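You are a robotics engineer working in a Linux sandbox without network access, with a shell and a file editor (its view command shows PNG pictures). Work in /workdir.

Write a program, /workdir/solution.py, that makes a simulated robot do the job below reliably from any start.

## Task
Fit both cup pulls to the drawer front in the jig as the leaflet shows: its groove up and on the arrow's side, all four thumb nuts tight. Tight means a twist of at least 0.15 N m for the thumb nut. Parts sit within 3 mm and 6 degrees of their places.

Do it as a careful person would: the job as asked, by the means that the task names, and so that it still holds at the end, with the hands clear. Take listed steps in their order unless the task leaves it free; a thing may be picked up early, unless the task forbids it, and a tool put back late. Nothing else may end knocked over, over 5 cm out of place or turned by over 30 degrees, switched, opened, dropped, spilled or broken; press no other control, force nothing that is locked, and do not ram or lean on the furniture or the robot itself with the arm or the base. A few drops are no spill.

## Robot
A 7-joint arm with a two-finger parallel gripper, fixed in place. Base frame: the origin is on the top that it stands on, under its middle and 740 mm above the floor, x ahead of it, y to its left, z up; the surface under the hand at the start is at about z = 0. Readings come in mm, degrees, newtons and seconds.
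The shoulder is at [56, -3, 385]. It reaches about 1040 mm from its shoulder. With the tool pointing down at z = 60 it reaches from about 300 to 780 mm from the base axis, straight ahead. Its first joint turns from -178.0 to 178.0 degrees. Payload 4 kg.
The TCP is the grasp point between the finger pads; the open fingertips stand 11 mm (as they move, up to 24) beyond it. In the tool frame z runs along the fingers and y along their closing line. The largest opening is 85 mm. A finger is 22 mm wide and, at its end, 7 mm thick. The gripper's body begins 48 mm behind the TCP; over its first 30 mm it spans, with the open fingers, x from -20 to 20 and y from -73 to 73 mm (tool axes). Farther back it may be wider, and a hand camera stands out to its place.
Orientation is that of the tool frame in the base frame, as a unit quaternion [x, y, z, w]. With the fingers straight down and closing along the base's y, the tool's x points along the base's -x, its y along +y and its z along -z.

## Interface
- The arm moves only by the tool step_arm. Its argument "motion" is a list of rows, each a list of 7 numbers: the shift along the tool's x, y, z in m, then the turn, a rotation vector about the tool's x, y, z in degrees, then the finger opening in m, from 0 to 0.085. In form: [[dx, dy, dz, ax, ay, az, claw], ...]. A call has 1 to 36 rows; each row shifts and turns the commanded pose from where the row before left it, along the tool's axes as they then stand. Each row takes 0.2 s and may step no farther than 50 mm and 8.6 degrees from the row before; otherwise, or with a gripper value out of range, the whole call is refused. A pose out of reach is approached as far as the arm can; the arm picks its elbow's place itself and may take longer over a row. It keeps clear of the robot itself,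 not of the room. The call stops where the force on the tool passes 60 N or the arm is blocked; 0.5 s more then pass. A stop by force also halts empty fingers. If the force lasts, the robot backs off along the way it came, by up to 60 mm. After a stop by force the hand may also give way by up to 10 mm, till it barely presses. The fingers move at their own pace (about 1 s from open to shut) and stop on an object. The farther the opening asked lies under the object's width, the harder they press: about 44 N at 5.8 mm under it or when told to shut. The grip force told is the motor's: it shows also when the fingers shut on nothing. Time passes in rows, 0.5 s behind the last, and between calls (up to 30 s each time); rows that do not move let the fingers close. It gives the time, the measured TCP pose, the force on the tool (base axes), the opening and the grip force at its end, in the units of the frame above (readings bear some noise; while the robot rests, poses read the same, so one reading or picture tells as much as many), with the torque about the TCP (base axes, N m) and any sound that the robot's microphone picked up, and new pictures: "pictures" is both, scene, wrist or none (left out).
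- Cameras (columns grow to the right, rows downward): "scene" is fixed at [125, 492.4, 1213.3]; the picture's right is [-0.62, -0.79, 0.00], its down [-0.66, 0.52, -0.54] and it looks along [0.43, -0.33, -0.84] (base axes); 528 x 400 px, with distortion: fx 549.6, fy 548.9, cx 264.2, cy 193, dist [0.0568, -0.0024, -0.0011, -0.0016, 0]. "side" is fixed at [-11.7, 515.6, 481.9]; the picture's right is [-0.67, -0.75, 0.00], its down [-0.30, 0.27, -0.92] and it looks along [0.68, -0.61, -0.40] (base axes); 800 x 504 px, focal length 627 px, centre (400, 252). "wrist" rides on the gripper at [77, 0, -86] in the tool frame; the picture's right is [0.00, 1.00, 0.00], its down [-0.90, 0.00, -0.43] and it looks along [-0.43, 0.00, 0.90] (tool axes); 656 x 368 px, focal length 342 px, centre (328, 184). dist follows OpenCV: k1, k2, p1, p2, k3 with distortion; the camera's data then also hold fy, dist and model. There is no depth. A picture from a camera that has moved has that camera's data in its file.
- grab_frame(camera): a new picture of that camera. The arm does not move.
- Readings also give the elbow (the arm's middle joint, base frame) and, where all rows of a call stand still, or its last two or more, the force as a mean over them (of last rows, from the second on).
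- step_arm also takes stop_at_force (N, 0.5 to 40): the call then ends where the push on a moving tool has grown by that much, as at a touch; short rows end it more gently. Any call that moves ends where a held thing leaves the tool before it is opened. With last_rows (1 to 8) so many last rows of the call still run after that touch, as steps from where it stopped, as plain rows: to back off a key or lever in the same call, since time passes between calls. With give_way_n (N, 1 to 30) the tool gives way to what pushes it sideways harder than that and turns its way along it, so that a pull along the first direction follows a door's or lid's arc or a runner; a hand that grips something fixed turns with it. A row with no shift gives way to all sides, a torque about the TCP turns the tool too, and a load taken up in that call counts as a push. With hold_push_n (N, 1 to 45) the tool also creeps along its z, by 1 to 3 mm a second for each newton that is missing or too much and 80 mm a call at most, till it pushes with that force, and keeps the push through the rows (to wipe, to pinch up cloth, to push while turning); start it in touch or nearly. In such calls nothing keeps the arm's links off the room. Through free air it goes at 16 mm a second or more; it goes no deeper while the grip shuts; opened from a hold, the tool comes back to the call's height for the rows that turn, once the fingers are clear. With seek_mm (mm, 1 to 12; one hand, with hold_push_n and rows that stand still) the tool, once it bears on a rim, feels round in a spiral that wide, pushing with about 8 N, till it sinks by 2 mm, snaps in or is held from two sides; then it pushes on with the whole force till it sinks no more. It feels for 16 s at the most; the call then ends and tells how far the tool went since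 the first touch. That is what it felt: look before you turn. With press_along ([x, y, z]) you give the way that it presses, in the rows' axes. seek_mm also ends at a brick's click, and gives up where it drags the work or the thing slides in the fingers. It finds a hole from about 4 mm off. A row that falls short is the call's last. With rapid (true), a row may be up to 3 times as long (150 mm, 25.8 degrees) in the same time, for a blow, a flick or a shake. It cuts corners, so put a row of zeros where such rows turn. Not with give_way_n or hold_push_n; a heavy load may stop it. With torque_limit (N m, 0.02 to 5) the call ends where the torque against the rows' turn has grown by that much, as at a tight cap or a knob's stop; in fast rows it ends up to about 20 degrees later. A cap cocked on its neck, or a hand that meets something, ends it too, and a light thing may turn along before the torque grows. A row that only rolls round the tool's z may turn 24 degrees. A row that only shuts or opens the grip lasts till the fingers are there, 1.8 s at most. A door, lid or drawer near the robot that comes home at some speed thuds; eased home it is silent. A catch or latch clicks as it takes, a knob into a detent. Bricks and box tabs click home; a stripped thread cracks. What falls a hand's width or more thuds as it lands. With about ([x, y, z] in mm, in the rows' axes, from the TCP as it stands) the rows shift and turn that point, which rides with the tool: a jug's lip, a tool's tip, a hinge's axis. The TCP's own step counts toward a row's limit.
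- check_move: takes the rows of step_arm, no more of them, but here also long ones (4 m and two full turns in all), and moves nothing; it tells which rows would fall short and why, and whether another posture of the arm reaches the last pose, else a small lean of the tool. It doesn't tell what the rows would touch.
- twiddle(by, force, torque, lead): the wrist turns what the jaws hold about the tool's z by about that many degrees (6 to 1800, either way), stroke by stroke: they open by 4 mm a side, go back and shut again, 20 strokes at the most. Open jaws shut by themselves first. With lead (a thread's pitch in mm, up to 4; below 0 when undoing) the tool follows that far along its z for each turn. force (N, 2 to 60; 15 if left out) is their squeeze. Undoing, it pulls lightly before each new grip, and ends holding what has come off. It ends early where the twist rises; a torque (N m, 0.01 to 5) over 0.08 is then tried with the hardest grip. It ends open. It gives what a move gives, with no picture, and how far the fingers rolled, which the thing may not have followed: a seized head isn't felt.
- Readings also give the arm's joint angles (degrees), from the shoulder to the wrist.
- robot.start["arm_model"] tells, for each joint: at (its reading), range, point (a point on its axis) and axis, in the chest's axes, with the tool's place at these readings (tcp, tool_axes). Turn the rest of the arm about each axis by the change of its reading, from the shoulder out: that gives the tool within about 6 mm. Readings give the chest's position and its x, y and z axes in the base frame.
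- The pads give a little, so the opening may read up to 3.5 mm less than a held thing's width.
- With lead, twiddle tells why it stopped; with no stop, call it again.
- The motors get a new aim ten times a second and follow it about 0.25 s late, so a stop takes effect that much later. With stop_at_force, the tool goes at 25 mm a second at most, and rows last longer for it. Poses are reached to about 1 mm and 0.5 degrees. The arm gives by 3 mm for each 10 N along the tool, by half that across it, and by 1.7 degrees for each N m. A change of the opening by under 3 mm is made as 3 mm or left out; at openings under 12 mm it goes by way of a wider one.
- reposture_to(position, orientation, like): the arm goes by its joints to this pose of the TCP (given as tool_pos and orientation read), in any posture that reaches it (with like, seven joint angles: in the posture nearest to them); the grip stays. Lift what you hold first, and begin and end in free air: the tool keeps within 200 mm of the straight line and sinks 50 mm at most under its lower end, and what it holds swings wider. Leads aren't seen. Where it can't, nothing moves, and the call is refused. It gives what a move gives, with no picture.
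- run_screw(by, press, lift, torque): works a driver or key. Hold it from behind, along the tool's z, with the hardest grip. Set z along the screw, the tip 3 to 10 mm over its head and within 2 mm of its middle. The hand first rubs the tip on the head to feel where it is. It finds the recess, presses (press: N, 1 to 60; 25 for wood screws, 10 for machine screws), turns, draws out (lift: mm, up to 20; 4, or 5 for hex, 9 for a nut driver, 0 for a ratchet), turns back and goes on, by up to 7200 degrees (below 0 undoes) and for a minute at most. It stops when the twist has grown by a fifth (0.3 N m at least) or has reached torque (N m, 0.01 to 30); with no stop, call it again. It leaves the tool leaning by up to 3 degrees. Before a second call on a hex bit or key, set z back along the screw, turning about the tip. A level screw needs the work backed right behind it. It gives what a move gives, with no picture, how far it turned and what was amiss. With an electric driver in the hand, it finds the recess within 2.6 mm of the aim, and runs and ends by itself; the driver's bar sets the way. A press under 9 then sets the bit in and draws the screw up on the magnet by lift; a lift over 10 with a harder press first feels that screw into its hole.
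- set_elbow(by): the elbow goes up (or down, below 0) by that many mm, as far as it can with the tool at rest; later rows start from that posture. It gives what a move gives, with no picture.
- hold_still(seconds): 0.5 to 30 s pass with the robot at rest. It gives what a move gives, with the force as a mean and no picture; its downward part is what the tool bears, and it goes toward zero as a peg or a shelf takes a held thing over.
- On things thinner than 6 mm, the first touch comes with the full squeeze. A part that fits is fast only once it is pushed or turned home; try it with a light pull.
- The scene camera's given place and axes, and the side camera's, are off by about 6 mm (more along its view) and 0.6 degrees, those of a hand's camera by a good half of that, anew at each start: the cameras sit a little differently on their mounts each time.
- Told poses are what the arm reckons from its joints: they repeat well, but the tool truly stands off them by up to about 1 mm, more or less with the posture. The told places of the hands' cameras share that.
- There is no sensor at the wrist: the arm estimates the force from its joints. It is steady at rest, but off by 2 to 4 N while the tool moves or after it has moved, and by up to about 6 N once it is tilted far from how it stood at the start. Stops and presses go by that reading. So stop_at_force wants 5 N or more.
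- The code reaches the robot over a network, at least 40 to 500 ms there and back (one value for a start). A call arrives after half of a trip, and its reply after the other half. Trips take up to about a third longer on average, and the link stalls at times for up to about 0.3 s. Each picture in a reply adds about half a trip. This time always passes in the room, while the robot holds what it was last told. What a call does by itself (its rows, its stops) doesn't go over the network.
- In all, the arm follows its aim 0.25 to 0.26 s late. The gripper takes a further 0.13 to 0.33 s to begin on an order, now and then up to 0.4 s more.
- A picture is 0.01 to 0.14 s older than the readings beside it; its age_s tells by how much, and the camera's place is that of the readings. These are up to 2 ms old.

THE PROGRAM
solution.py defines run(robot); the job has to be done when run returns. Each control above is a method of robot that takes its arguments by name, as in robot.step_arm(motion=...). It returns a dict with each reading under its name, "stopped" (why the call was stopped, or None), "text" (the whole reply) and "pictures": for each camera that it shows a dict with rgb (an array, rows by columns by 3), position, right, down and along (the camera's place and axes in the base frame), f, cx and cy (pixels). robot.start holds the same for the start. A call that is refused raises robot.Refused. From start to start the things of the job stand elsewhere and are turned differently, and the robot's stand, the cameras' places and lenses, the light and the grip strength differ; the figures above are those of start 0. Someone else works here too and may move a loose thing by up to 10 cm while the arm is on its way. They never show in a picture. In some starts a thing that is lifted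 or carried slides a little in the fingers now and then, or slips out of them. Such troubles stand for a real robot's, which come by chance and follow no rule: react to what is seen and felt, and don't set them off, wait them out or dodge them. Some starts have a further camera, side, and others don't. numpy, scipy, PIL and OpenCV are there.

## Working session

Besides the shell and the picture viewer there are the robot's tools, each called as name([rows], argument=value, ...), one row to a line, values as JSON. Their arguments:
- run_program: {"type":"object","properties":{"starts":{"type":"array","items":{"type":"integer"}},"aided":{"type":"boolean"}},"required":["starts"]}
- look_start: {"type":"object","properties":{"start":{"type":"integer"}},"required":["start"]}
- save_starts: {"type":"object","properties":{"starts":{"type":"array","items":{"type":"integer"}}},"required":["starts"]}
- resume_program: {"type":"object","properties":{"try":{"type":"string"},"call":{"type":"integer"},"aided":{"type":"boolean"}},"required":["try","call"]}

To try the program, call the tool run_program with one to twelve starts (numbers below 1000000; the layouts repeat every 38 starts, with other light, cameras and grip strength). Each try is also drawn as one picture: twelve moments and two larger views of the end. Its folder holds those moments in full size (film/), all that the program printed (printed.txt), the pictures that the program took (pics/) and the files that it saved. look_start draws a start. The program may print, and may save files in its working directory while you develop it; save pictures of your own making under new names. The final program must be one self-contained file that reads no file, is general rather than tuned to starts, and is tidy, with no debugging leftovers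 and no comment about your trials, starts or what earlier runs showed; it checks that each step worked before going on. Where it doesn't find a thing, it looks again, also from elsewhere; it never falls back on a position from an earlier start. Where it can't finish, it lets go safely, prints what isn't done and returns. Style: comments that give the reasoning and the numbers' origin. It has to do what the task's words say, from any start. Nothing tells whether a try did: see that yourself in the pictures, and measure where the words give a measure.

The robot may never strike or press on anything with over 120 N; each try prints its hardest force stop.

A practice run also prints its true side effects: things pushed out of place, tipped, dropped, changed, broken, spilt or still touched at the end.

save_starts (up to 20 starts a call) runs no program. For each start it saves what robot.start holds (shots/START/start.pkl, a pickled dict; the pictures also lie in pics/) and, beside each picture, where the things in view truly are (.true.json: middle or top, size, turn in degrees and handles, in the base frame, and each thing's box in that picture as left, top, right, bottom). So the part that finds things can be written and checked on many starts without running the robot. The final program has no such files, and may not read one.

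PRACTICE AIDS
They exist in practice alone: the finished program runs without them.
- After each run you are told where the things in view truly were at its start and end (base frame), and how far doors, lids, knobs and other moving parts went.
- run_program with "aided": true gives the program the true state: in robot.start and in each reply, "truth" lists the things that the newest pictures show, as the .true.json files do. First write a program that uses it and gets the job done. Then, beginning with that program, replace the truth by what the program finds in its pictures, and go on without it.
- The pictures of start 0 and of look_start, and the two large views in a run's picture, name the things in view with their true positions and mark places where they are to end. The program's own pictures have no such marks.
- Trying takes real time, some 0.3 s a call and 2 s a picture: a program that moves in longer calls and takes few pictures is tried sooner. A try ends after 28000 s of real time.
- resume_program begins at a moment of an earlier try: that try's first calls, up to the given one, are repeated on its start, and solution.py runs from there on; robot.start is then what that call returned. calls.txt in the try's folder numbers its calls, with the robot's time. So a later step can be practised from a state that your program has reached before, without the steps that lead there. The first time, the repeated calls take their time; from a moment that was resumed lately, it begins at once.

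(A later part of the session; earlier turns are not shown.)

View /workdir/v/a.png

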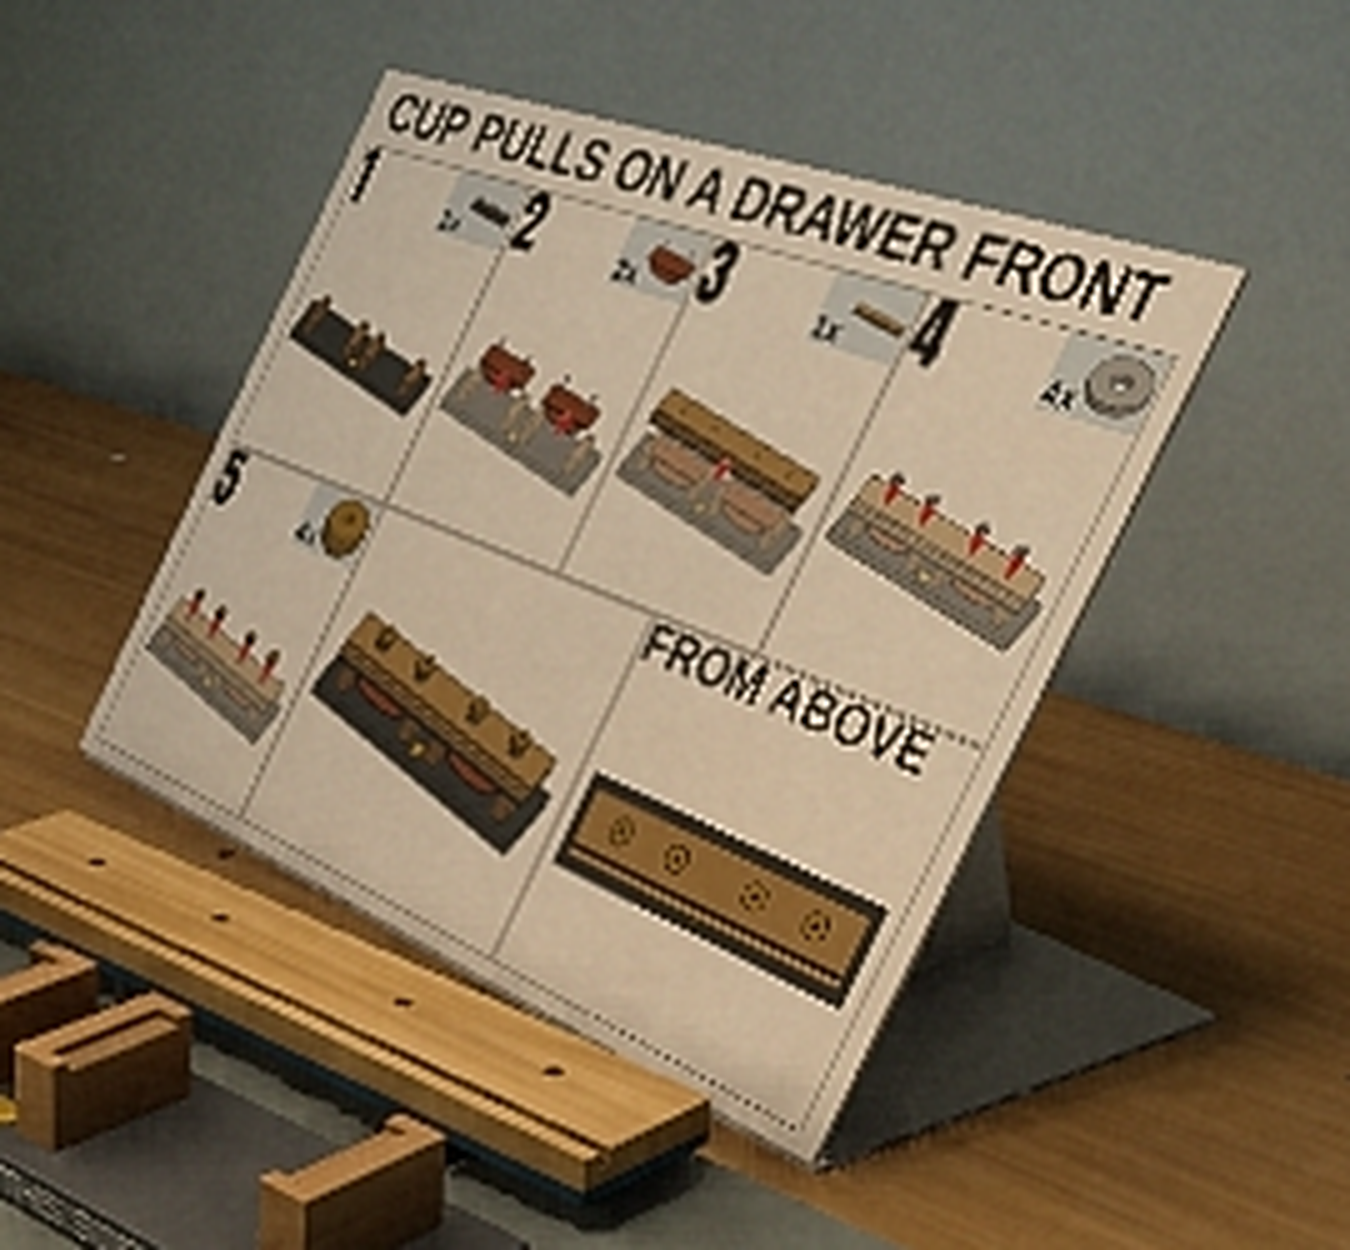

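View /workdir/v/b.png

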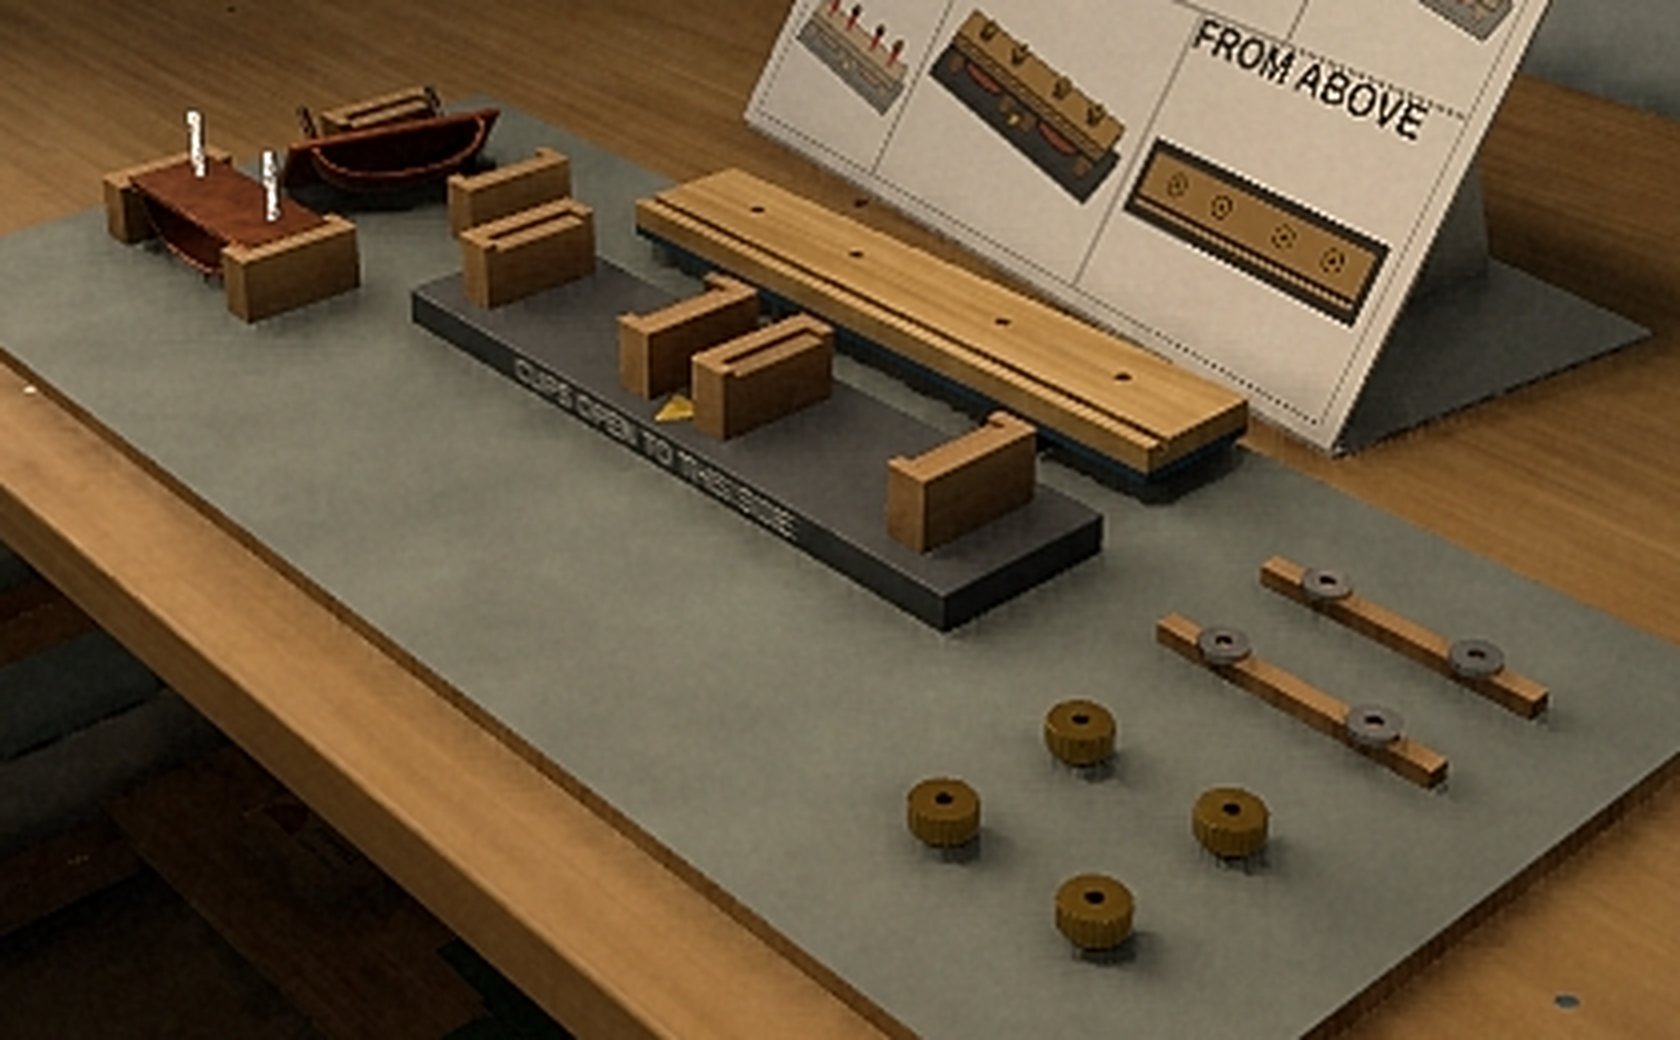

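```bash
cd /workdir; python3 -c "
from PIL import Image, ImageDraw
for k in range(4):
    M=Image.new('RGB',(528*4,400*3))
    for j in range(12):
        i=k*12+j
        if i>=38: break
        im=Image.open(f'shots/{i}/pics/000_scene.png').convert('RGB')
        ImageDraw.Draw(im).text((5,5),str(i),fill=(255,255,0))
        M.paste(im,(528*(j%4),400*(j//4)))
    M.save(f'v/m{k}.png')
"
python3 -c "
import json
for i in range(38):
    T={}
    for c in ['scene','side','wrist']:
        for x in json.load(open(f'/workdir/shots/{i}/pics/000_{c}.true.json'))['things']:
            T[(x['name'],tuple(x['centre']))]=x
    print(i,' | '.join(f\"{x['name'].split()[-1]} {[int(c) for c in x['centre']]} y{int(x['yaw'])} t{x['tilt']}\" for x in T.values() if 'washer' in x['name'] or 'nut' in x['name']), set(x['name'] for x in T.values())-{'thick washer','thumb nut','copper cup pull','drawer front','drawer leaflet'})
" | cut -c1-400
```

```text
0 washer [415, -110, 19] y180 t0 | washer [355, -110, 19] y180 t0 | washer [415, -55, 19] y180 t0 | washer [355, -55, 19] y180 t0 | nut [415, 15, 16] y180 t0 | nut [355, 15, 16] y180 t0 | nut [415, 75, 16] y180 t0 | nut [355, 75, 16] y180 t0 set()
1 washer [415, -60, 19] y-180 t0 | washer [355, -60, 19] y-180 t0 | washer [415, -5, 19] y-180 t0 | washer [355, -5, 19] y-180 t0 | nut [415, 65, 16] y180 t0 | nut [355, 65, 16] y180 t0 | nut [398, 141, 16] y-94 t0 | nut [355, 125, 16] y180 t0 set()
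2 washer [415, -110, 19] y-180 t0 | washer [355, -110, 19] y-180 t0 | washer [415, -55, 19] y-180 t0 | washer [355, -55, 19] y-180 t0 | nut [415, 15, 16] y180 t0 | nut [355, 15, 16] y180 t0 | nut [417, 60, 16] y44 t0 | nut [355, 75, 16] y180 t0 {'pull jig', 'drawer project board'}
3 washer [365, -10, 19] y-180 t0 | washer [305, -10, 19] y-180 t0 | washer [365, 45, 19] y-180 t0 | washer [305, 45, 19] y-180 t0 | nut [365, 115, 16] y180 t0 | nut [305, 115, 16] y180 t0 | nut [365, 175, 16] y180 t0 | nut [305, 175, 16] y180 t0 set()
4 washer [365, -160, 19] y-180 t0 | washer [305, -160, 19] y-180 t0 | washer [365, -105, 19] y-180 t0 | washer [305, -105, 19] y-180 t0 | nut [365, -35, 16] y180 t0 | nut [305, -35, 16] y180 t0 | nut [365, 25, 16] y180 t0 | nut [305, 25, 16] y180 t0 set()
5 washer [415, -110, 19] y-180 t0 | washer [355, -110, 19] y-180 t0 | washer [415, -55, 19] y-180 t0 | washer [355, -55, 19] y-180 t0 | nut [415, 15, 16] y180 t0 | nut [355, 15, 16] y180 t0 | nut [402, 65, 16] y88 t0 | nut [345, 59, 16] y58 t0 {'pull jig', 'drawer project board'}
6 washer [365, -10, 19] y-180 t0 | washer [305, -10, 19] y-180 t0 | washer [365, 45, 19] y-180 t0 | washer [305, 45, 19] y-180 t0 | nut [365, 115, 16] y180 t0 | nut [305, 115, 16] y180 t0 | nut [357, 167, 16] y-13 t0 | nut [305, 175, 16] y180 t0 {'pull jig', 'drawer project board'}
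7 washer [365, -110, 19] y-180 t0 | washer [305, -110, 19] y-180 t0 | washer [365, -55, 19] y-180 t0 | washer [305, -55, 19] y-180 t0 | nut [365, 15, 16] y180 t0 | nut [305, 15, 16] y180 t0 | nut [365, 75, 16] y180 t0 | nut [305, 75, 16] y180 t0 set()
8 washer [415, -160, 19] y-180 t0 | washer [355, -160, 19] y-180 t0 | washer [415, -105, 19] y-180 t0 | washer [355, -105, 19] y-180 t0 | nut [415, -35, 16] y180 t0 | nut [355, -35, 16] y180 t0 | nut [415, 25, 16] y180 t0 | nut [355, 25, 16] y180 t0 set()
9 washer [415, -160, 19] y-180 t0 | washer [355, -160, 19] y-180 t0 | washer [415, -105, 19] y-180 t0 | washer [355, -105, 19] y-180 t0 | nut [421, -21, 16] y13 t0 | nut [355, -35, 16] y180 t0 | nut [425, 31, 16] y-87 t0 | nut [374, 30, 16] y-53 t0 set()
10 washer [365, -160, 19] y-180 t0 | washer [305, -160, 19] y-180 t0 | washer [365, -105, 19] y-180 t0 | washer [305, -105, 19] y-180 t0 | nut [382, -18, 16] y133 t0 | nut [305, -35, 16] y180 t0 | nut [365, 25, 16] y180 t0 | nut [305, 25, 16] y180 t0 set()
11 washer [415, -160, 19] y-180 t0 | washer [355, -160, 19] y-180 t0 | washer [415, -105, 19] y-180 t0 | washer [355, -105, 19] y-180 t0 | nut [428, -44, 16] y-107 t0 | nut [355, -35, 16] y180 t0 | nut [415, 25, 16] y180 t0 | nut [367, 29, 16] y-78 t0 set()
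12 washer [365, -110, 19] y-180 t0 | washer [305, -110, 19] y-180 t0 | washer [365, -55, 19] y-180 t0 | washer [305, -55, 19] y-180 t0 | nut [355, 33, 16] y-133 t0 | nut [305, 15, 16] y180 t0 | nut [365, 75, 16] y180 t0 | nut [288, 73, 16] y-34 t0 {'pull jig', 'drawer project board'}
13 washer [365, -110, 19] y-180 t0 | washer [305, -110, 19] y-180 t0 | washer [365, -55, 19] y-180 t0 | washer [305, -55, 19] y-180 t0 | nut [365, 15, 16] y180 t0 | nut [305, 15, 16] y180 t0 | nut [365, 75, 16] y180 t0 | nut [305, 75, 16] y180 t0 {'pull jig', 'drawer project board'}
14 washer [365, -110, 19] y-180 t0 | washer [305, -110, 19] y-180 t0 | washer [365, -55, 19] y-180 t0 | washer [305, -55, 19] y-180 t0 | nut [365, 15, 16] y180 t0 | nut [305, 15, 16] y180 t0 | nut [365, 75, 16] y180 t0 | nut [305, 75, 16] y180 t0 set()
15 washer [415, -160, 19] y-180 t0 | washer [355, -160, 19] y-180 t0 | washer [415, -105, 19] y-180 t0 | washer [355, -105, 19] y-180 t0 | nut [415, -35, 16] y180 t0 | nut [355, -35, 16] y180 t0 | nut [415, 25, 16] y180 t0 | nut [337, 11, 16] y-161 t0 {'pull jig', 'drawer project board'}
16 washer [365, -110, 19] y-180 t0 | washer [305, -110, 19] y-180 t0 | washer [365, -55, 19] y-180 t0 | washer [305, -55, 19] y-180 t0 | nut [365, 15, 16] y180 t0 | nut [305, 15, 16] y180 t0 | nut [346, 57, 16] y-85 t0 | nut [305, 75, 16] y180 t0 {'pull jig', 'drawer project board'}
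17 washer [415, -160, 19] y-180 t0 | washer [355, -160, 19] y-180 t0 | washer [415, -105, 19] y-180 t0 | washer [355, -105, 19] y-180 t0 | nut [415, -35, 16] y180 t0 | nut [355, -35, 16] y180 t0 | nut [399, 36, 16] y-154 t0 | nut [342, 23, 16] y-19 t0 {'pull jig', 'drawer project board'}
18 washer [365, -160, 19] y-180 t0 | washer [305, -160, 19] y-180 t0 | washer [365, -105, 19] y-180 t0 | washer [305, -105, 19] y-180 t0 | nut [365, -35, 16] y180 t0 | nut [305, -35, 16] y180 t0 | nut [365, 25, 16] y180 t0 | nut [303, 10, 16] y-90 t0 set()
19 washer [415, -10, 19] y-180 t0 | washer [355, -10, 19] y-180 t0 | washer [415, 45, 19] y-180 t0 | washer [355, 45, 19] y-180 t0 | nut [415, 115, 16] y180 t0 | nut [355, 115, 16] y180 t0 | nut [415, 175, 16] y180 t0 | nut [355, 175, 16] y180 t0 {'pull jig', 'drawer project board'}
20 washer [365, -110, 19] y-180 t0 | washer [305, -110, 19] y-180 t0 | washer [365, -55, 19] y-180 t0 | washer [305, -55, 19] y-180 t0 | nut [365, 15, 16] y180 t0 | nut [305, 15, 16] y180 t0 | nut [365, 75, 16] y180 t0 | nut [305, 75, 16] y180 t0 set()
21 washer [365, -160, 19] y-180 t0 | washer [305, -160, 19] y-180 t0 | washer [365, -105, 19] y-180 t0 | washer [305, -105, 19] y-180 t0 | nut [365, -35, 16] y180 t0 | nut [305, -35, 16] y180 t0 | nut [365, 25, 16] y180 t0 | nut [300, 14, 16] y81 t0 {'pull jig', 'drawer project board'}
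22 washer [415, -110, 19] y-180 t0 | washer [355, -110, 19] y-180 t0 | washer [415, -55, 19] y-180 t0 | washer [355, -55, 19] y-180 t0 | nut [415, 15, 16] y180 t0 | nut [355, 15, 16] y180 t0 | nut [415, 75, 16] y180 t0 | nut [355, 75, 16] y180 t0 {'pull jig', 'drawer project board'}
23 washer [415, -160, 19] y-180 t0 | washer [355, -160, 19] y-180 t0 | washer [415, -105, 19] y-180 t0 | washer [355, -105, 19] y-180 t0 | nut [415, -35, 16] y180 t0 | nut [355, -35, 16] y180 t0 | nut [428, 37, 16] y158 t0 | nut [355, 25, 16] y180 t0 set()
24 washer [415, -160, 19] y-180 t0 | washer [355, -160, 19] y-180 t0 | washer [415, -105, 19] y-180 t0 | washer [355, -105, 19] y-180 t0 | nut [411, -20, 16] y5 t0 | nut [355, -35, 16] y180 t0 | nut [415, 25, 16] y180 t0 | nut [337, 9, 16] y-75 t0 {'pull jig', 'drawer project board'}
25 washer [415, -60, 19] y-180 t0 | washer [355, -60, 19] y-180 t0 | washer [415, -5, 19] y-180 t0 | washer [355, -5, 19] y-180 t0 | nut [415, 65, 16] y180 t0 | nut [355, 65, 16] y180 t0 | nut [415, 125, 16] y180 t0 | nut [368, 127, 16] y-84 t0 {'pull jig'}
26 washer [415, -110, 19] y-180 t0 | washer [355, -110, 19] y-180 t0 | washer [415, -55, 19] y-180 t0 | washer [355, -55, 19] y-180 t0 | nut [415, 15, 16] y180 t0 | nut [355, 15, 16] y180 t0 | nut [415, 75, 16] y180 t0 | nut [355, 75, 16] y180 t0 set()
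27 washer [365, -160, 19] y-180 t0 | washer [305, -160, 19] y-180 t0 | washer [365, -105, 19] y-180 t0 | washer [305, -105, 19] y-180 t0 | nut [365, -35, 16] y180 t0 | nut [305, -35, 16] y180 t0 | nut [365, 25, 16] y180 t0 | nut [305, 25, 16] y180 t0 {'pull jig', 'drawer project board'}
28 washer [365, -110, 19] y-180 t0 | washer [305, -110, 19] y-180 t0 | washer [365, -55, 19] y-180 t0 | washer [305, -55, 19] y-180 t0 | nut [373, 9, 16] y-94 t0 | nut [305, 15, 16] y180 t0 | nut [380, 80, 16] y-92 t0 | nut [305, 75, 16] y180 t0 {'pull jig', 'drawer project board'}
29 washer [365, -110, 19] y-180 t0 | washer [305, -110, 19] y-180 t0 | washer [365, -55, 19] y-180 t0 | washer [305, -55, 19] y-180 t0 | nut [365, 15, 16] y180 t0 | nut [305, 15, 16] y180 t0 | nut [365, 75, 16] y180 t0 | nut [313, 59, 16] y148 t0 set()
30 washer [415, -110, 19] y-180 t0 | washer [355, -110, 19] y-180 t0 | washer [415, -55, 19] y-180 t0 | washer [355, -55, 19] y-180 t0 | nut [415, 15, 16] y180 t0 | nut [355, 15, 16] y180 t0 | nut [406, 57, 16] y-160 t0 | nut [355, 75, 16] y180 t0 {'pull jig', 'drawer project board'}
31 washer [415, -110, 19] y180 t0 | washer [355, -110, 19] y180 t0 | washer [415, -55, 19] y180 t0 | washer [355, -55, 19] y180 t0 | nut [415, 15, 16] y180 t0 | nut [355, 15, 16] y180 t0 | nut [415, 75, 16] y180 t0 | nut [351, 63, 16] y103 t0 {'pull jig', 'drawer project board'}
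32 washer [365, -110, 19] y-180 t0 | washer [305, -110, 19] y-180 t0 | washer [365, -55, 19] y-180 t0 | washer [305, -55, 19] y-180 t0 | nut [365, 15, 16] y180 t0 | nut [305, 15, 16] y180 t0 | nut [353, 65, 16] y100 t0 | nut [305, 75, 16] y180 t0 {'pull jig', 'drawer project board'}
33 washer [365, -110, 19] y-180 t0 | washer [305, -110, 19] y-180 t0 | washer [365, -55, 19] y-180 t0 | washer [305, -55, 19] y-180 t0 | nut [365, 15, 16] y180 t0 | nut [305, 15, 16] y180 t0 | nut [365, 75, 16] y180 t0 | nut [321, 93, 16] y-119 t0 {'pull jig', 'drawer project board'}
34 washer [365, -110, 19] y-180 t0 | washer [305, -110, 19] y-180 t0 | washer [365, -55, 19] y-180 t0 | washer [305, -55, 19] y-180 t0 | nut [365, 15, 16] y180 t0 | nut [305, 15, 16] y180 t0 | nut [365, 75, 16] y180 t0 | nut [290, 90, 16] y59 t0 {'pull jig', 'drawer project board'}
35 washer [365, -60, 19] y-180 t0 | washer [305, -60, 19] y-180 t0 | washer [365, -5, 19] y-180 t0 | washer [305, -5, 19] y-180 t0 | nut [376, 83, 16] y-32 t0 | nut [305, 65, 16] y180 t0 | nut [359, 144, 16] y-112 t0 | nut [305, 125, 16] y180 t0 {'pull jig', 'drawer project board'}
36 washer [365, -110, 19] y-180 t0 | washer [305, -110, 19] y-180 t0 | washer [365, -55, 19] y-180 t0 | washer [305, -55, 19] y-180 t0 | nut [375, 33, 16] y-35 t0 | nut [305, 15, 16] y180 t0 | nut [365, 75, 16] y180 t0 | nut [305, 75, 16] y180 t0 {'pull jig', 'drawer project board'}
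37 washer [365, -10, 19] y-180 t0 | washer [305, -10, 19] y-180 t0 | washer [365, 45, 19] y-180 t0 | washer [305, 45, 19] y-180 t0 | nut [365, 115, 16] y180 t0 | nut [305, 115, 16] y180 t0 | nut [365, 175, 16] y180 t0 | nut [305, 175, 16] y180 t0 {'pull jig', 'drawer project board'}
```

View /workdir/v/m0.png

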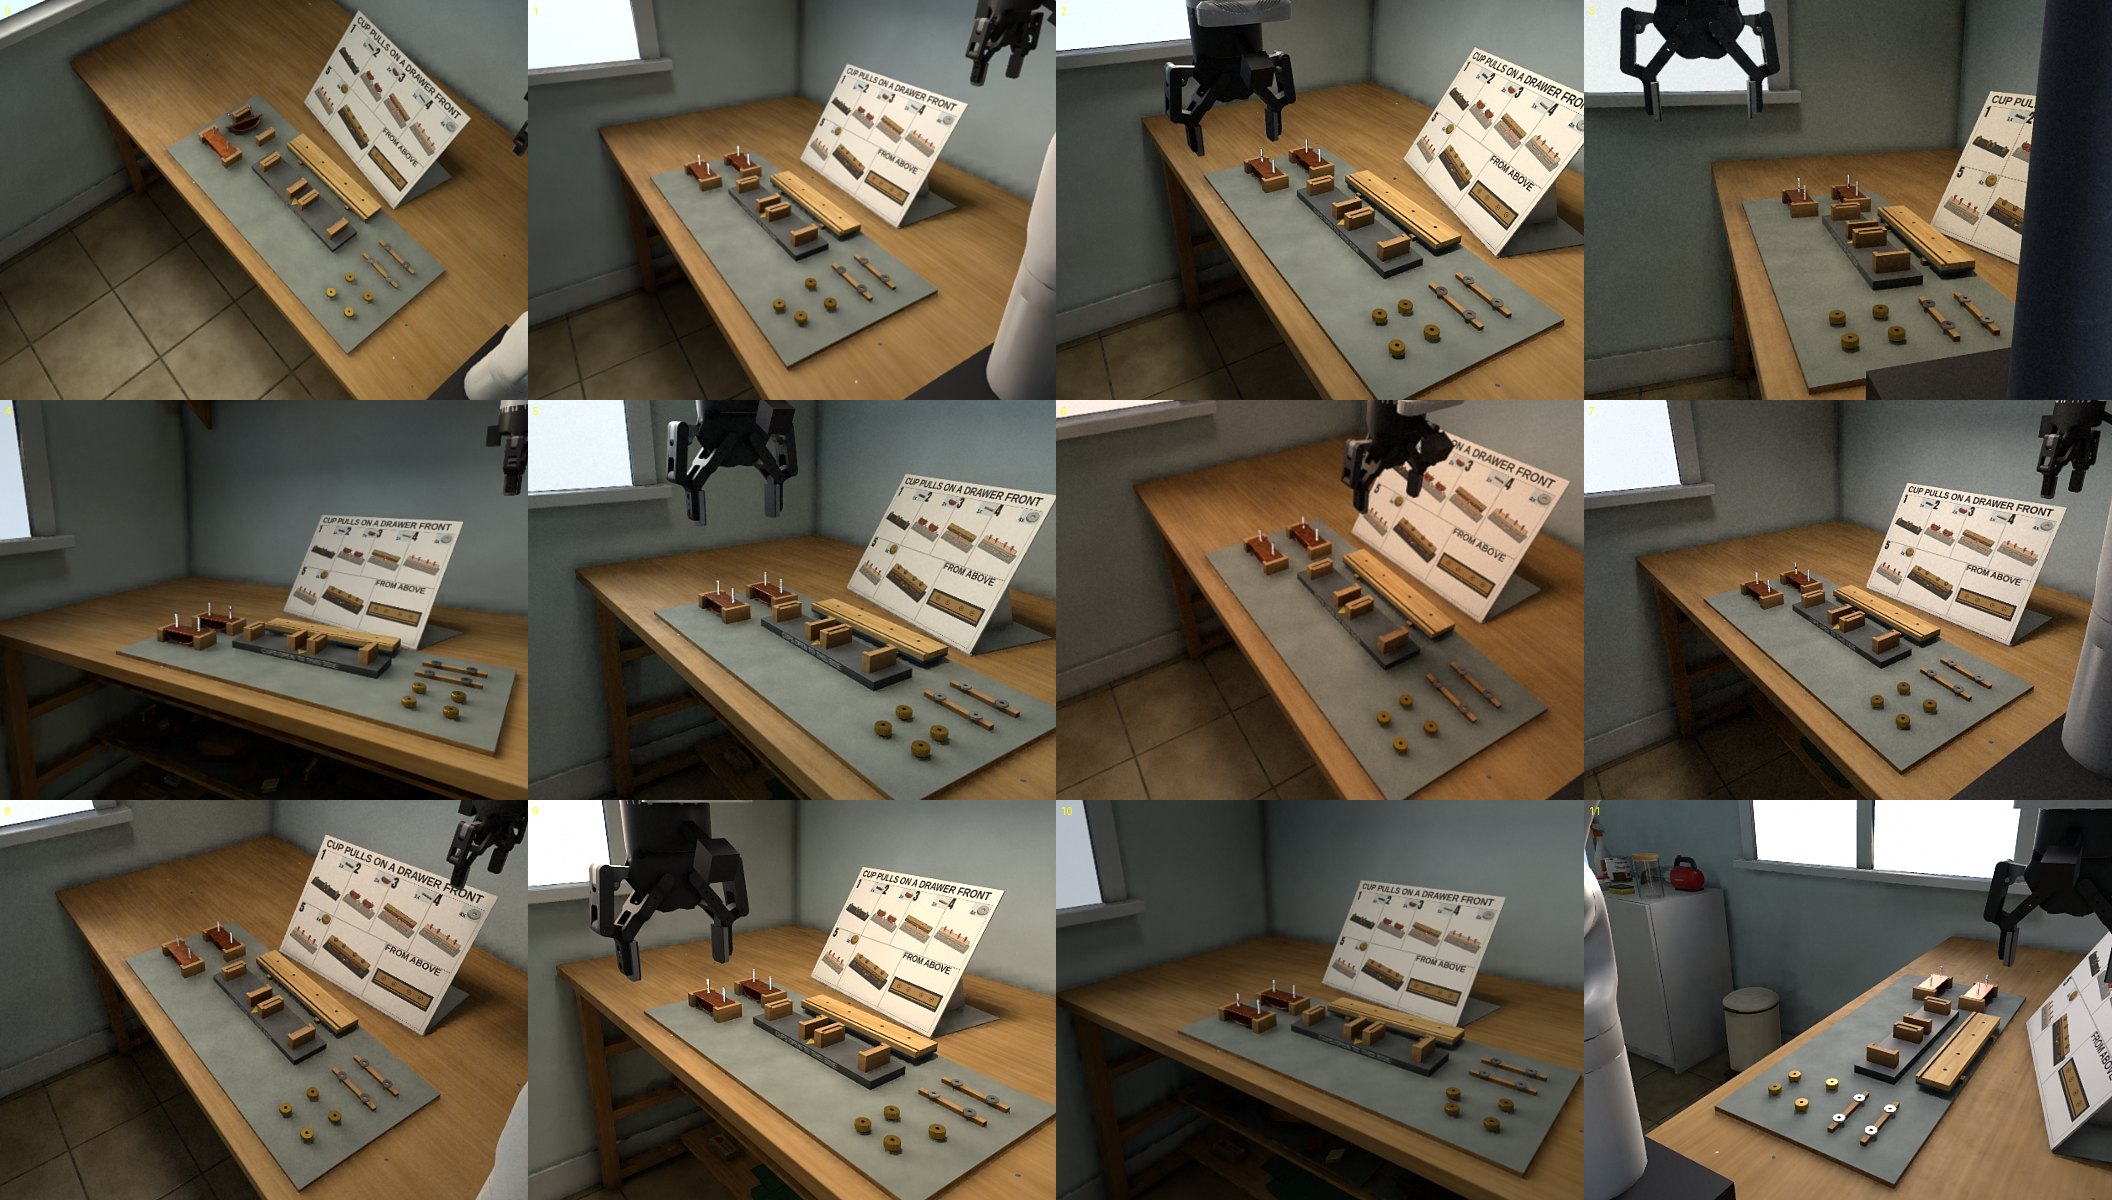

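save_starts(starts=[38,69,76,107,114,39,40,41,42,43,44,45,46,47,48,49,50,51,52,53])

```text
shots/38: start.pkl, pics/000_scene.true.json, pics/000_wrist.true.json, pics/000_side.true.json
shots/69: start.pkl, pics/000_scene.true.json, pics/000_wrist.true.json, pics/000_side.true.json
shots/76: start.pkl, pics/000_scene.true.json, pics/000_wrist.true.json, pics/000_side.true.json
shots/107: start.pkl, pics/000_scene.true.json, pics/000_wrist.true.json, pics/000_side.true.json
shots/114: start.pkl, pics/000_scene.true.json, pics/000_wrist.true.json, pics/000_side.true.json
shots/39: start.pkl, pics/000_scene.true.json, pics/000_wrist.true.json, pics/000_side.true.json
shots/40: start.pkl, pics/000_scene.true.json, pics/000_wrist.true.json, pics/000_side.true.json
shots/41: start.pkl, pics/000_scene.true.json, pics/000_wrist.true.json, pics/000_side.true.json
shots/42: start.pkl, pics/000_scene.true.json, pics/000_wrist.true.json, pics/000_side.true.json
shots/43: start.pkl, pics/000_scene.true.json, pics/000_wrist.true.json, pics/000_side.true.json
shots/44: start.pkl, pics/000_scene.true.json, pics/000_wrist.true.json, pics/000_side.true.json
shots/45: start.pkl, pics/000_scene.true.json, pics/000_wrist.true.json, pics/000_side.true.json
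shots/46: start.pkl, pics/000_scene.true.json, pics/000_wrist.true.json, pics/000_side.true.json
shots/47: start.pkl, pics/000_scene.true.json, pics/000_wrist.true.json, pics/000_side.true.json
shots/48: start.pkl, pics/000_scene.true.json, pics/000_wrist.true.json, pics/000_side.true.json
shots/49: start.pkl, pics/000_scene.true.json, pics/000_wrist.true.json, pics/000_side.true.json
shots/50: start.pkl, pics/000_scene.true.json, pics/000_wrist.true.json, pics/000_side.true.json
shots/51: start.pkl, pics/000_scene.true.json, pics/000_wrist.true.json, pics/000_side.true.json
shots/52: start.pkl, pics/000_scene.true.json, pics/000_wrist.true.json, pics/000_side.true.json
shots/53: start.pkl, pics/000_scene.true.json, pics/000_wrist.true.json, pics/000_side.true.json
```

```bash
cd /workdir; python3 -c "
import json,pickle
for i in [0,38,76,114,31,69,107,1,39,2,40,41,42,43,44,45,46,47,48,49,50,51,52,53]:
    T={}
    s=pickle.load(open(f'shots/{i}/start.pkl','rb'))
    for c in s['pictures']:
        for x in json.load(open(f'/workdir/shots/{i}/pics/000_{c}.true.json'))['things']:
            T[(x['name'],tuple(x['centre']))]=x
    print(i,s['tool_pos'],list(s['pictures']),round(s['pictures']['wrist']['f']),' | '.join(f\"{x['name'].split()[-1]} {[int(c) for c in x['centre']]} y{int(x['yaw'])} t{x['tilt']}\" for x in T.values() if 'pull' in x['name'] or 'nut' in x['name'] or 'front' in x['name']))
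" | cut -c1-400; python3 -c "
import json
for x in json.load(open('/workdir/shots/2/pics/000_scene.true.json'))['things']: print(x)"
python3 -c "
from PIL import Image
im=Image.open('/workdir/shots/31/pics/000_side.png')
im.resize((1600,1008),Image.LANCZOS).save('/workdir/v/a.png')
im=Image.open('/workdir/shots/31/pics/000_wrist.png')
im.resize((1312,736),Image.LANCZOS).save('/workdir/v/b.png')
"
```

```text
0 [330.2, -357.1, 326.9] ['scene', 'wrist', 'side'] 342 front [650, -143, 27] y180 t0 | pull [944, -77, 30] y-102 t49 | pull [915, 25, 41] y180 t0 | nut [415, 15, 16] y180 t0 | nut [355, 15, 16] y180 t0 | nut [415, 75, 16] y180 t0 | nut [355, 75, 16] y180 t0
38 [540.1, -33.4, 359.8] ['scene', 'wrist', 'side'] 342 front [650, -143, 27] y180 t0 | pull [944, -77, 30] y-102 t49 | pull [915, 25, 41] y180 t0 | nut [415, 15, 16] y180 t0 | nut [355, 15, 16] y180 t0 | nut [415, 75, 16] y180 t0 | nut [355, 75, 16] y180 t0 | jig [650, -40, 32] y-180 t0
76 [542.4, -30.2, 277.1] ['scene', 'wrist', 'side'] 342 front [650, -143, 27] y180 t0 | pull [944, -77, 30] y-102 t49 | pull [915, 25, 41] y180 t0 | nut [415, 15, 16] y180 t0 | nut [355, 15, 16] y180 t0 | nut [415, 75, 16] y180 t0 | nut [355, 75, 16] y180 t0 | jig [650, -40, 32] y-180 t0
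114 [518.7, 203.8, 287.6] ['scene', 'wrist', 'side'] 342 front [650, -143, 27] y180 t0 | pull [944, -77, 30] y-102 t49 | pull [915, 25, 41] y180 t0 | nut [415, 15, 16] y180 t0 | nut [355, 15, 16] y180 t0 | nut [415, 75, 16] y180 t0 | nut [355, 75, 16] y180 t0 | jig [650, -40, 32] y-180 t0
31 [541.0, 41.3, 303.5] ['scene', 'wrist', 'side'] 342 front [650, -143, 27] y180 t0 | pull [915, -90, 41] y180 t0 | pull [900, 2, 32] y103 t28 | nut [415, 15, 16] y180 t0 | nut [355, 15, 16] y180 t0 | nut [415, 75, 16] y180 t0 | nut [351, 63, 16] y103 t0 | jig [650, -40, 32] y-180 t0
69 [496.2, -203.9, 304.8] ['scene', 'wrist', 'side'] 342 front [650, -143, 27] y180 t0 | pull [915, -90, 41] y180 t0 | pull [900, 2, 32] y103 t28 | nut [415, 15, 16] y180 t0 | nut [355, 15, 16] y180 t0 | nut [415, 75, 16] y180 t0 | nut [351, 63, 16] y103 t0 | jig [650, -40, 32] y-180 t0
107 [523.1, -148.5, 278.0] ['scene', 'wrist', 'side'] 342 front [650, -143, 27] y180 t0 | pull [915, -90, 41] y180 t0 | pull [900, 2, 32] y103 t28 | nut [415, 15, 16] y180 t0 | nut [355, 15, 16] y180 t0 | nut [415, 75, 16] y180 t0 | nut [351, 63, 16] y103 t0 | jig [650, -40, 32] y-180 t0
1 [371.4, -271.8, 359.5] ['scene', 'wrist', 'side'] 342 front [650, -93, 27] y-180 t0 | pull [915, -40, 41] y-180 t0 | pull [915, 75, 41] y-180 t0 | nut [415, 65, 16] y180 t0 | nut [355, 65, 16] y180 t0 | nut [398, 141, 16] y-94 t0 | nut [355, 125, 16] y180 t0
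39 [505.2, -3.6, 322.3] ['scene', 'wrist', 'side'] 342 front [650, -93, 27] y-180 t0 | pull [915, -40, 41] y-180 t0 | pull [915, 75, 41] y-180 t0 | nut [415, 65, 16] y180 t0 | nut [355, 65, 16] y180 t0 | nut [398, 141, 16] y-94 t0 | nut [355, 125, 16] y180 t0 | jig [650, 10, 32] y-180 t0
2 [504.5, 223.5, 298.1] ['scene', 'wrist', 'side'] 342 front [650, -143, 27] y-180 t0 | pull [915, -90, 41] y-180 t0 | pull [915, 25, 41] y-180 t0 | nut [415, 15, 16] y180 t0 | nut [355, 15, 16] y180 t0 | nut [417, 60, 16] y44 t0 | nut [355, 75, 16] y180 t0 | jig [650, -40, 32] y-180 t0
40 [453.4, -300.0, 274.3] ['scene', 'wrist', 'side'] 342 front [650, -143, 27] y-180 t0 | pull [915, -90, 41] y-180 t0 | pull [915, 25, 41] y-180 t0 | nut [415, 15, 16] y180 t0 | nut [355, 15, 16] y180 t0 | nut [417, 60, 16] y44 t0 | nut [355, 75, 16] y180 t0 | jig [650, -40, 32] y-180 t0
41 [547.6, 156.5, 309.4] ['scene', 'wrist', 'side'] 342 front [600, -43, 27] y-180 t0 | pull [865, 10, 41] y-180 t0 | pull [865, 125, 41] y-180 t0 | nut [365, 115, 16] y180 t0 | nut [305, 115, 16] y180 t0 | nut [365, 175, 16] y180 t0 | nut [305, 175, 16] y180 t0 | jig [600, 60, 32] y-180 t0
42 [387.2, -381.1, 277.3] ['scene', 'wrist', 'side'] 342 front [600, -193, 27] y-180 t0 | pull [865, -140, 41] y-180 t0 | pull [865, -25, 41] y-180 t0 | nut [365, -35, 16] y180 t0 | nut [305, -35, 16] y180 t0 | nut [365, 25, 16] y180 t0 | nut [305, 25, 16] y180 t0 | jig [600, -90, 32] y-180 t0
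43 [360.5, -322.8, 286.6] ['scene', 'wrist', 'side'] 342 front [650, -143, 27] y-180 t0 | pull [915, -90, 41] y-180 t0 | pull [915, 25, 41] y-180 t0 | nut [415, 15, 16] y180 t0 | nut [355, 15, 16] y180 t0 | nut [402, 65, 16] y88 t0 | nut [345, 59, 16] y58 t0
44 [506.6, 20.9, 288.3] ['scene', 'wrist', 'side'] 342 front [600, -43, 27] y-180 t0 | pull [865, 10, 41] y-180 t0 | pull [865, 125, 41] y-180 t0 | nut [365, 115, 16] y180 t0 | nut [305, 115, 16] y180 t0 | nut [357, 167, 16] y-13 t0 | nut [305, 175, 16] y180 t0 | jig [600, 60, 32] y-180 t0
45 [480.1, 251.5, 339.7] ['scene', 'wrist', 'side'] 342 front [600, -143, 27] y-180 t0 | pull [865, -90, 41] y-180 t0 | pull [865, 25, 41] y-180 t0 | nut [365, 15, 16] y180 t0 | nut [305, 15, 16] y180 t0 | nut [365, 75, 16] y180 t0 | nut [305, 75, 16] y180 t0 | jig [600, -40, 32] y-180 t0
46 [529.6, 295.8, 286.9] ['scene', 'wrist', 'side'] 342 front [650, -193, 27] y-180 t0 | pull [915, -140, 41] y-180 t0 | pull [915, -25, 41] y-180 t0 | nut [415, -35, 16] y180 t0 | nut [355, -35, 16] y180 t0 | nut [415, 25, 16] y180 t0 | nut [355, 25, 16] y180 t0
47 [411.2, -325.4, 323.3] ['scene', 'wrist', 'side'] 342 front [650, -193, 27] y-180 t0 | pull [915, -140, 41] y-180 t0 | pull [915, -25, 41] y-180 t0 | nut [421, -21, 16] y13 t0 | nut [355, -35, 16] y180 t0 | nut [425, 31, 16] y-87 t0 | nut [374, 30, 16] y-53 t0
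48 [406.0, -361.2, 338.5] ['scene', 'wrist', 'side'] 342 front [600, -193, 27] y-180 t0 | pull [865, -140, 41] y-180 t0 | pull [865, -25, 41] y-180 t0 | nut [382, -18, 16] y133 t0 | nut [305, -35, 16] y180 t0 | nut [365, 25, 16] y180 t0 | nut [305, 25, 16] y180 t0
49 [281.9, -363.4, 328.9] ['scene', 'wrist', 'side'] 342 front [650, -193, 27] y-180 t0 | pull [915, -140, 41] y-180 t0 | pull [915, -25, 41] y-180 t0 | nut [428, -44, 16] y-107 t0 | nut [355, -35, 16] y180 t0 | nut [415, 25, 16] y180 t0 | nut [367, 29, 16] y-78 t0
50 [492.8, 309.5, 316.6] ['scene', 'wrist', 'side'] 342 front [600, -143, 27] y-180 t0 | pull [865, -90, 41] y-180 t0 | pull [865, 25, 41] y-180 t0 | nut [355, 33, 16] y-133 t0 | nut [305, 15, 16] y180 t0 | nut [365, 75, 16] y180 t0 | nut [288, 73, 16] y-34 t0
51 [539.4, 67.2, 332.8] ['scene', 'wrist', 'side'] 342 front [600, -143, 27] y-180 t0 | pull [865, -90, 41] y-180 t0 | pull [865, 25, 41] y-180 t0 | nut [365, 15, 16] y180 t0 | nut [305, 15, 16] y180 t0 | nut [365, 75, 16] y180 t0 | nut [305, 75, 16] y180 t0 | jig [600, -40, 32] y-180 t0
52 [396.5, -305.7, 316.2] ['scene', 'wrist', 'side'] 342 front [600, -143, 27] y-180 t0 | pull [865, -90, 41] y-180 t0 | pull [865, 25, 41] y-180 t0 | nut [365, 15, 16] y180 t0 | nut [305, 15, 16] y180 t0 | nut [365, 75, 16] y180 t0 | nut [305, 75, 16] y180 t0 | jig [600, -40, 32] y-180 t0
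53 [525.8, 137.2, 257.6] ['scene', 'wrist', 'side'] 342 front [650, -193, 27] y-180 t0 | pull [915, -140, 41] y-180 t0 | pull [915, -25, 41] y-180 t0 | nut [415, -35, 16] y180 t0 | nut [355, -35, 16] y180 t0 | nut [415, 25, 16] y180 t0 | nut [337, 11, 16] y-161 t0 | jig [650, -90, 32] y-180 t0
{'name': 'drawer front', 'centre': [650.0, -143.0, 27.0], 'size': [300.0, 58.0, 16.0], 'yaw': -180.0, 'tilt': 0, 'foot_top_z': [19.0, 35.0], 'box': [289, 170, 406, 252]}
{'name': 'copper cup pull', 'centre': [915.0, -90.0, 41.0], 'size': [104.0, 42.0, 57.0], 'yaw': -180.0, 'tilt': 0, 'foot_top_z': [13.0, 70.0], 'box': [237, 139, 273, 171]}
{'name': 'copper cup pull', 'centre': [915.0, 25.0, 41.0], 'size': [104.0, 42.0, 57.0], 'yaw': -180.0, 'tilt': 0, 'foot_top_z': [13.0, 70.0], 'box': [192, 149, 227, 182]}
{'name': 'thick washer', 'centre': [415.0, -110.0, 19.0], 'size': [18.0, 18.0, 3.0], 'yaw': -180.0, 'tilt': 0, 'foot_top_z': [17.0, 20.0], 'box': [406, 275, 419, 285]}
{'name': 'thick washer', 'centre': [355.0, -110.0, 19.0], 'size': [18.0, 18.0, 3.0], 'yaw': -180.0, 'tilt': 0, 'foot_top_z': [17.0, 20.0], 'box': [435, 297, 448, 308]}
{'name': 'thick washer', 'centre': [415.0, -55.0, 19.0], 'size': [18.0, 18.0, 3.0], 'yaw': -180.0, 'tilt': 0, 'foot_top_z': [17.0, 20.0], 'box': [379, 286, 392, 295]}
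{'name': 'thick washer', 'centre': [355.0, -55.0, 19.0], 'size': [18.0, 18.0, 3.0], 'yaw': -180.0, 'tilt': 0, 'foot_top_z': [17.0, 20.0], 'box': [407, 310, 420, 320]}
{'name': 'thumb nut', 'centre': [415.0, 15.0, 16.0], 'size': [22.0, 22.0, 13.0], 'yaw': 180.0, 'tilt': 0, 'foot_top_z': [9.0, 22.0], 'box': [342, 299, 357, 314]}
{'name': 'thumb nut', 'centre': [355.0, 15.0, 16.0], 'size': [22.0, 22.0, 13.0], 'yaw': 180.0, 'tilt': 0, 'foot_top_z': [9.0, 22.0], 'box': [368, 324, 384, 340]}
{'name': 'thumb nut', 'centre': [417.0, 60.0, 16.0], 'size': [22.0, 22.0, 13.0], 'yaw': 44.0, 'tilt': 0, 'foot_top_z': [9.0, 22.0], 'box': [316, 309, 332, 324]}
{'name': 'thumb nut', 'centre': [355.0, 75.0, 16.0], 'size': [22.0, 22.0, 13.0], 'yaw': 180.0, 'tilt': 0, 'foot_top_z': [9.0, 22.0], 'box': [333, 340, 349, 356]}
{'name': 'pull jig', 'centre': [650.0, -40.0, 32.0], 'size': [320.0, 80.0, 45.0], 'yaw': -180.0, 'tilt': 0, 'foot_top_z': [9.0, 54.0], 'box': [241, 175, 367, 279]}
{'name': 'drawer project board', 'centre': [650.0, -20.0, 19.0], 'size': [720.0, 320.0, 38.0], 'yaw': -180.0, 'tilt': 0, 'foot_top_z': [0.0, 38.0], 'box': [146, 145, 510, 403]}
```

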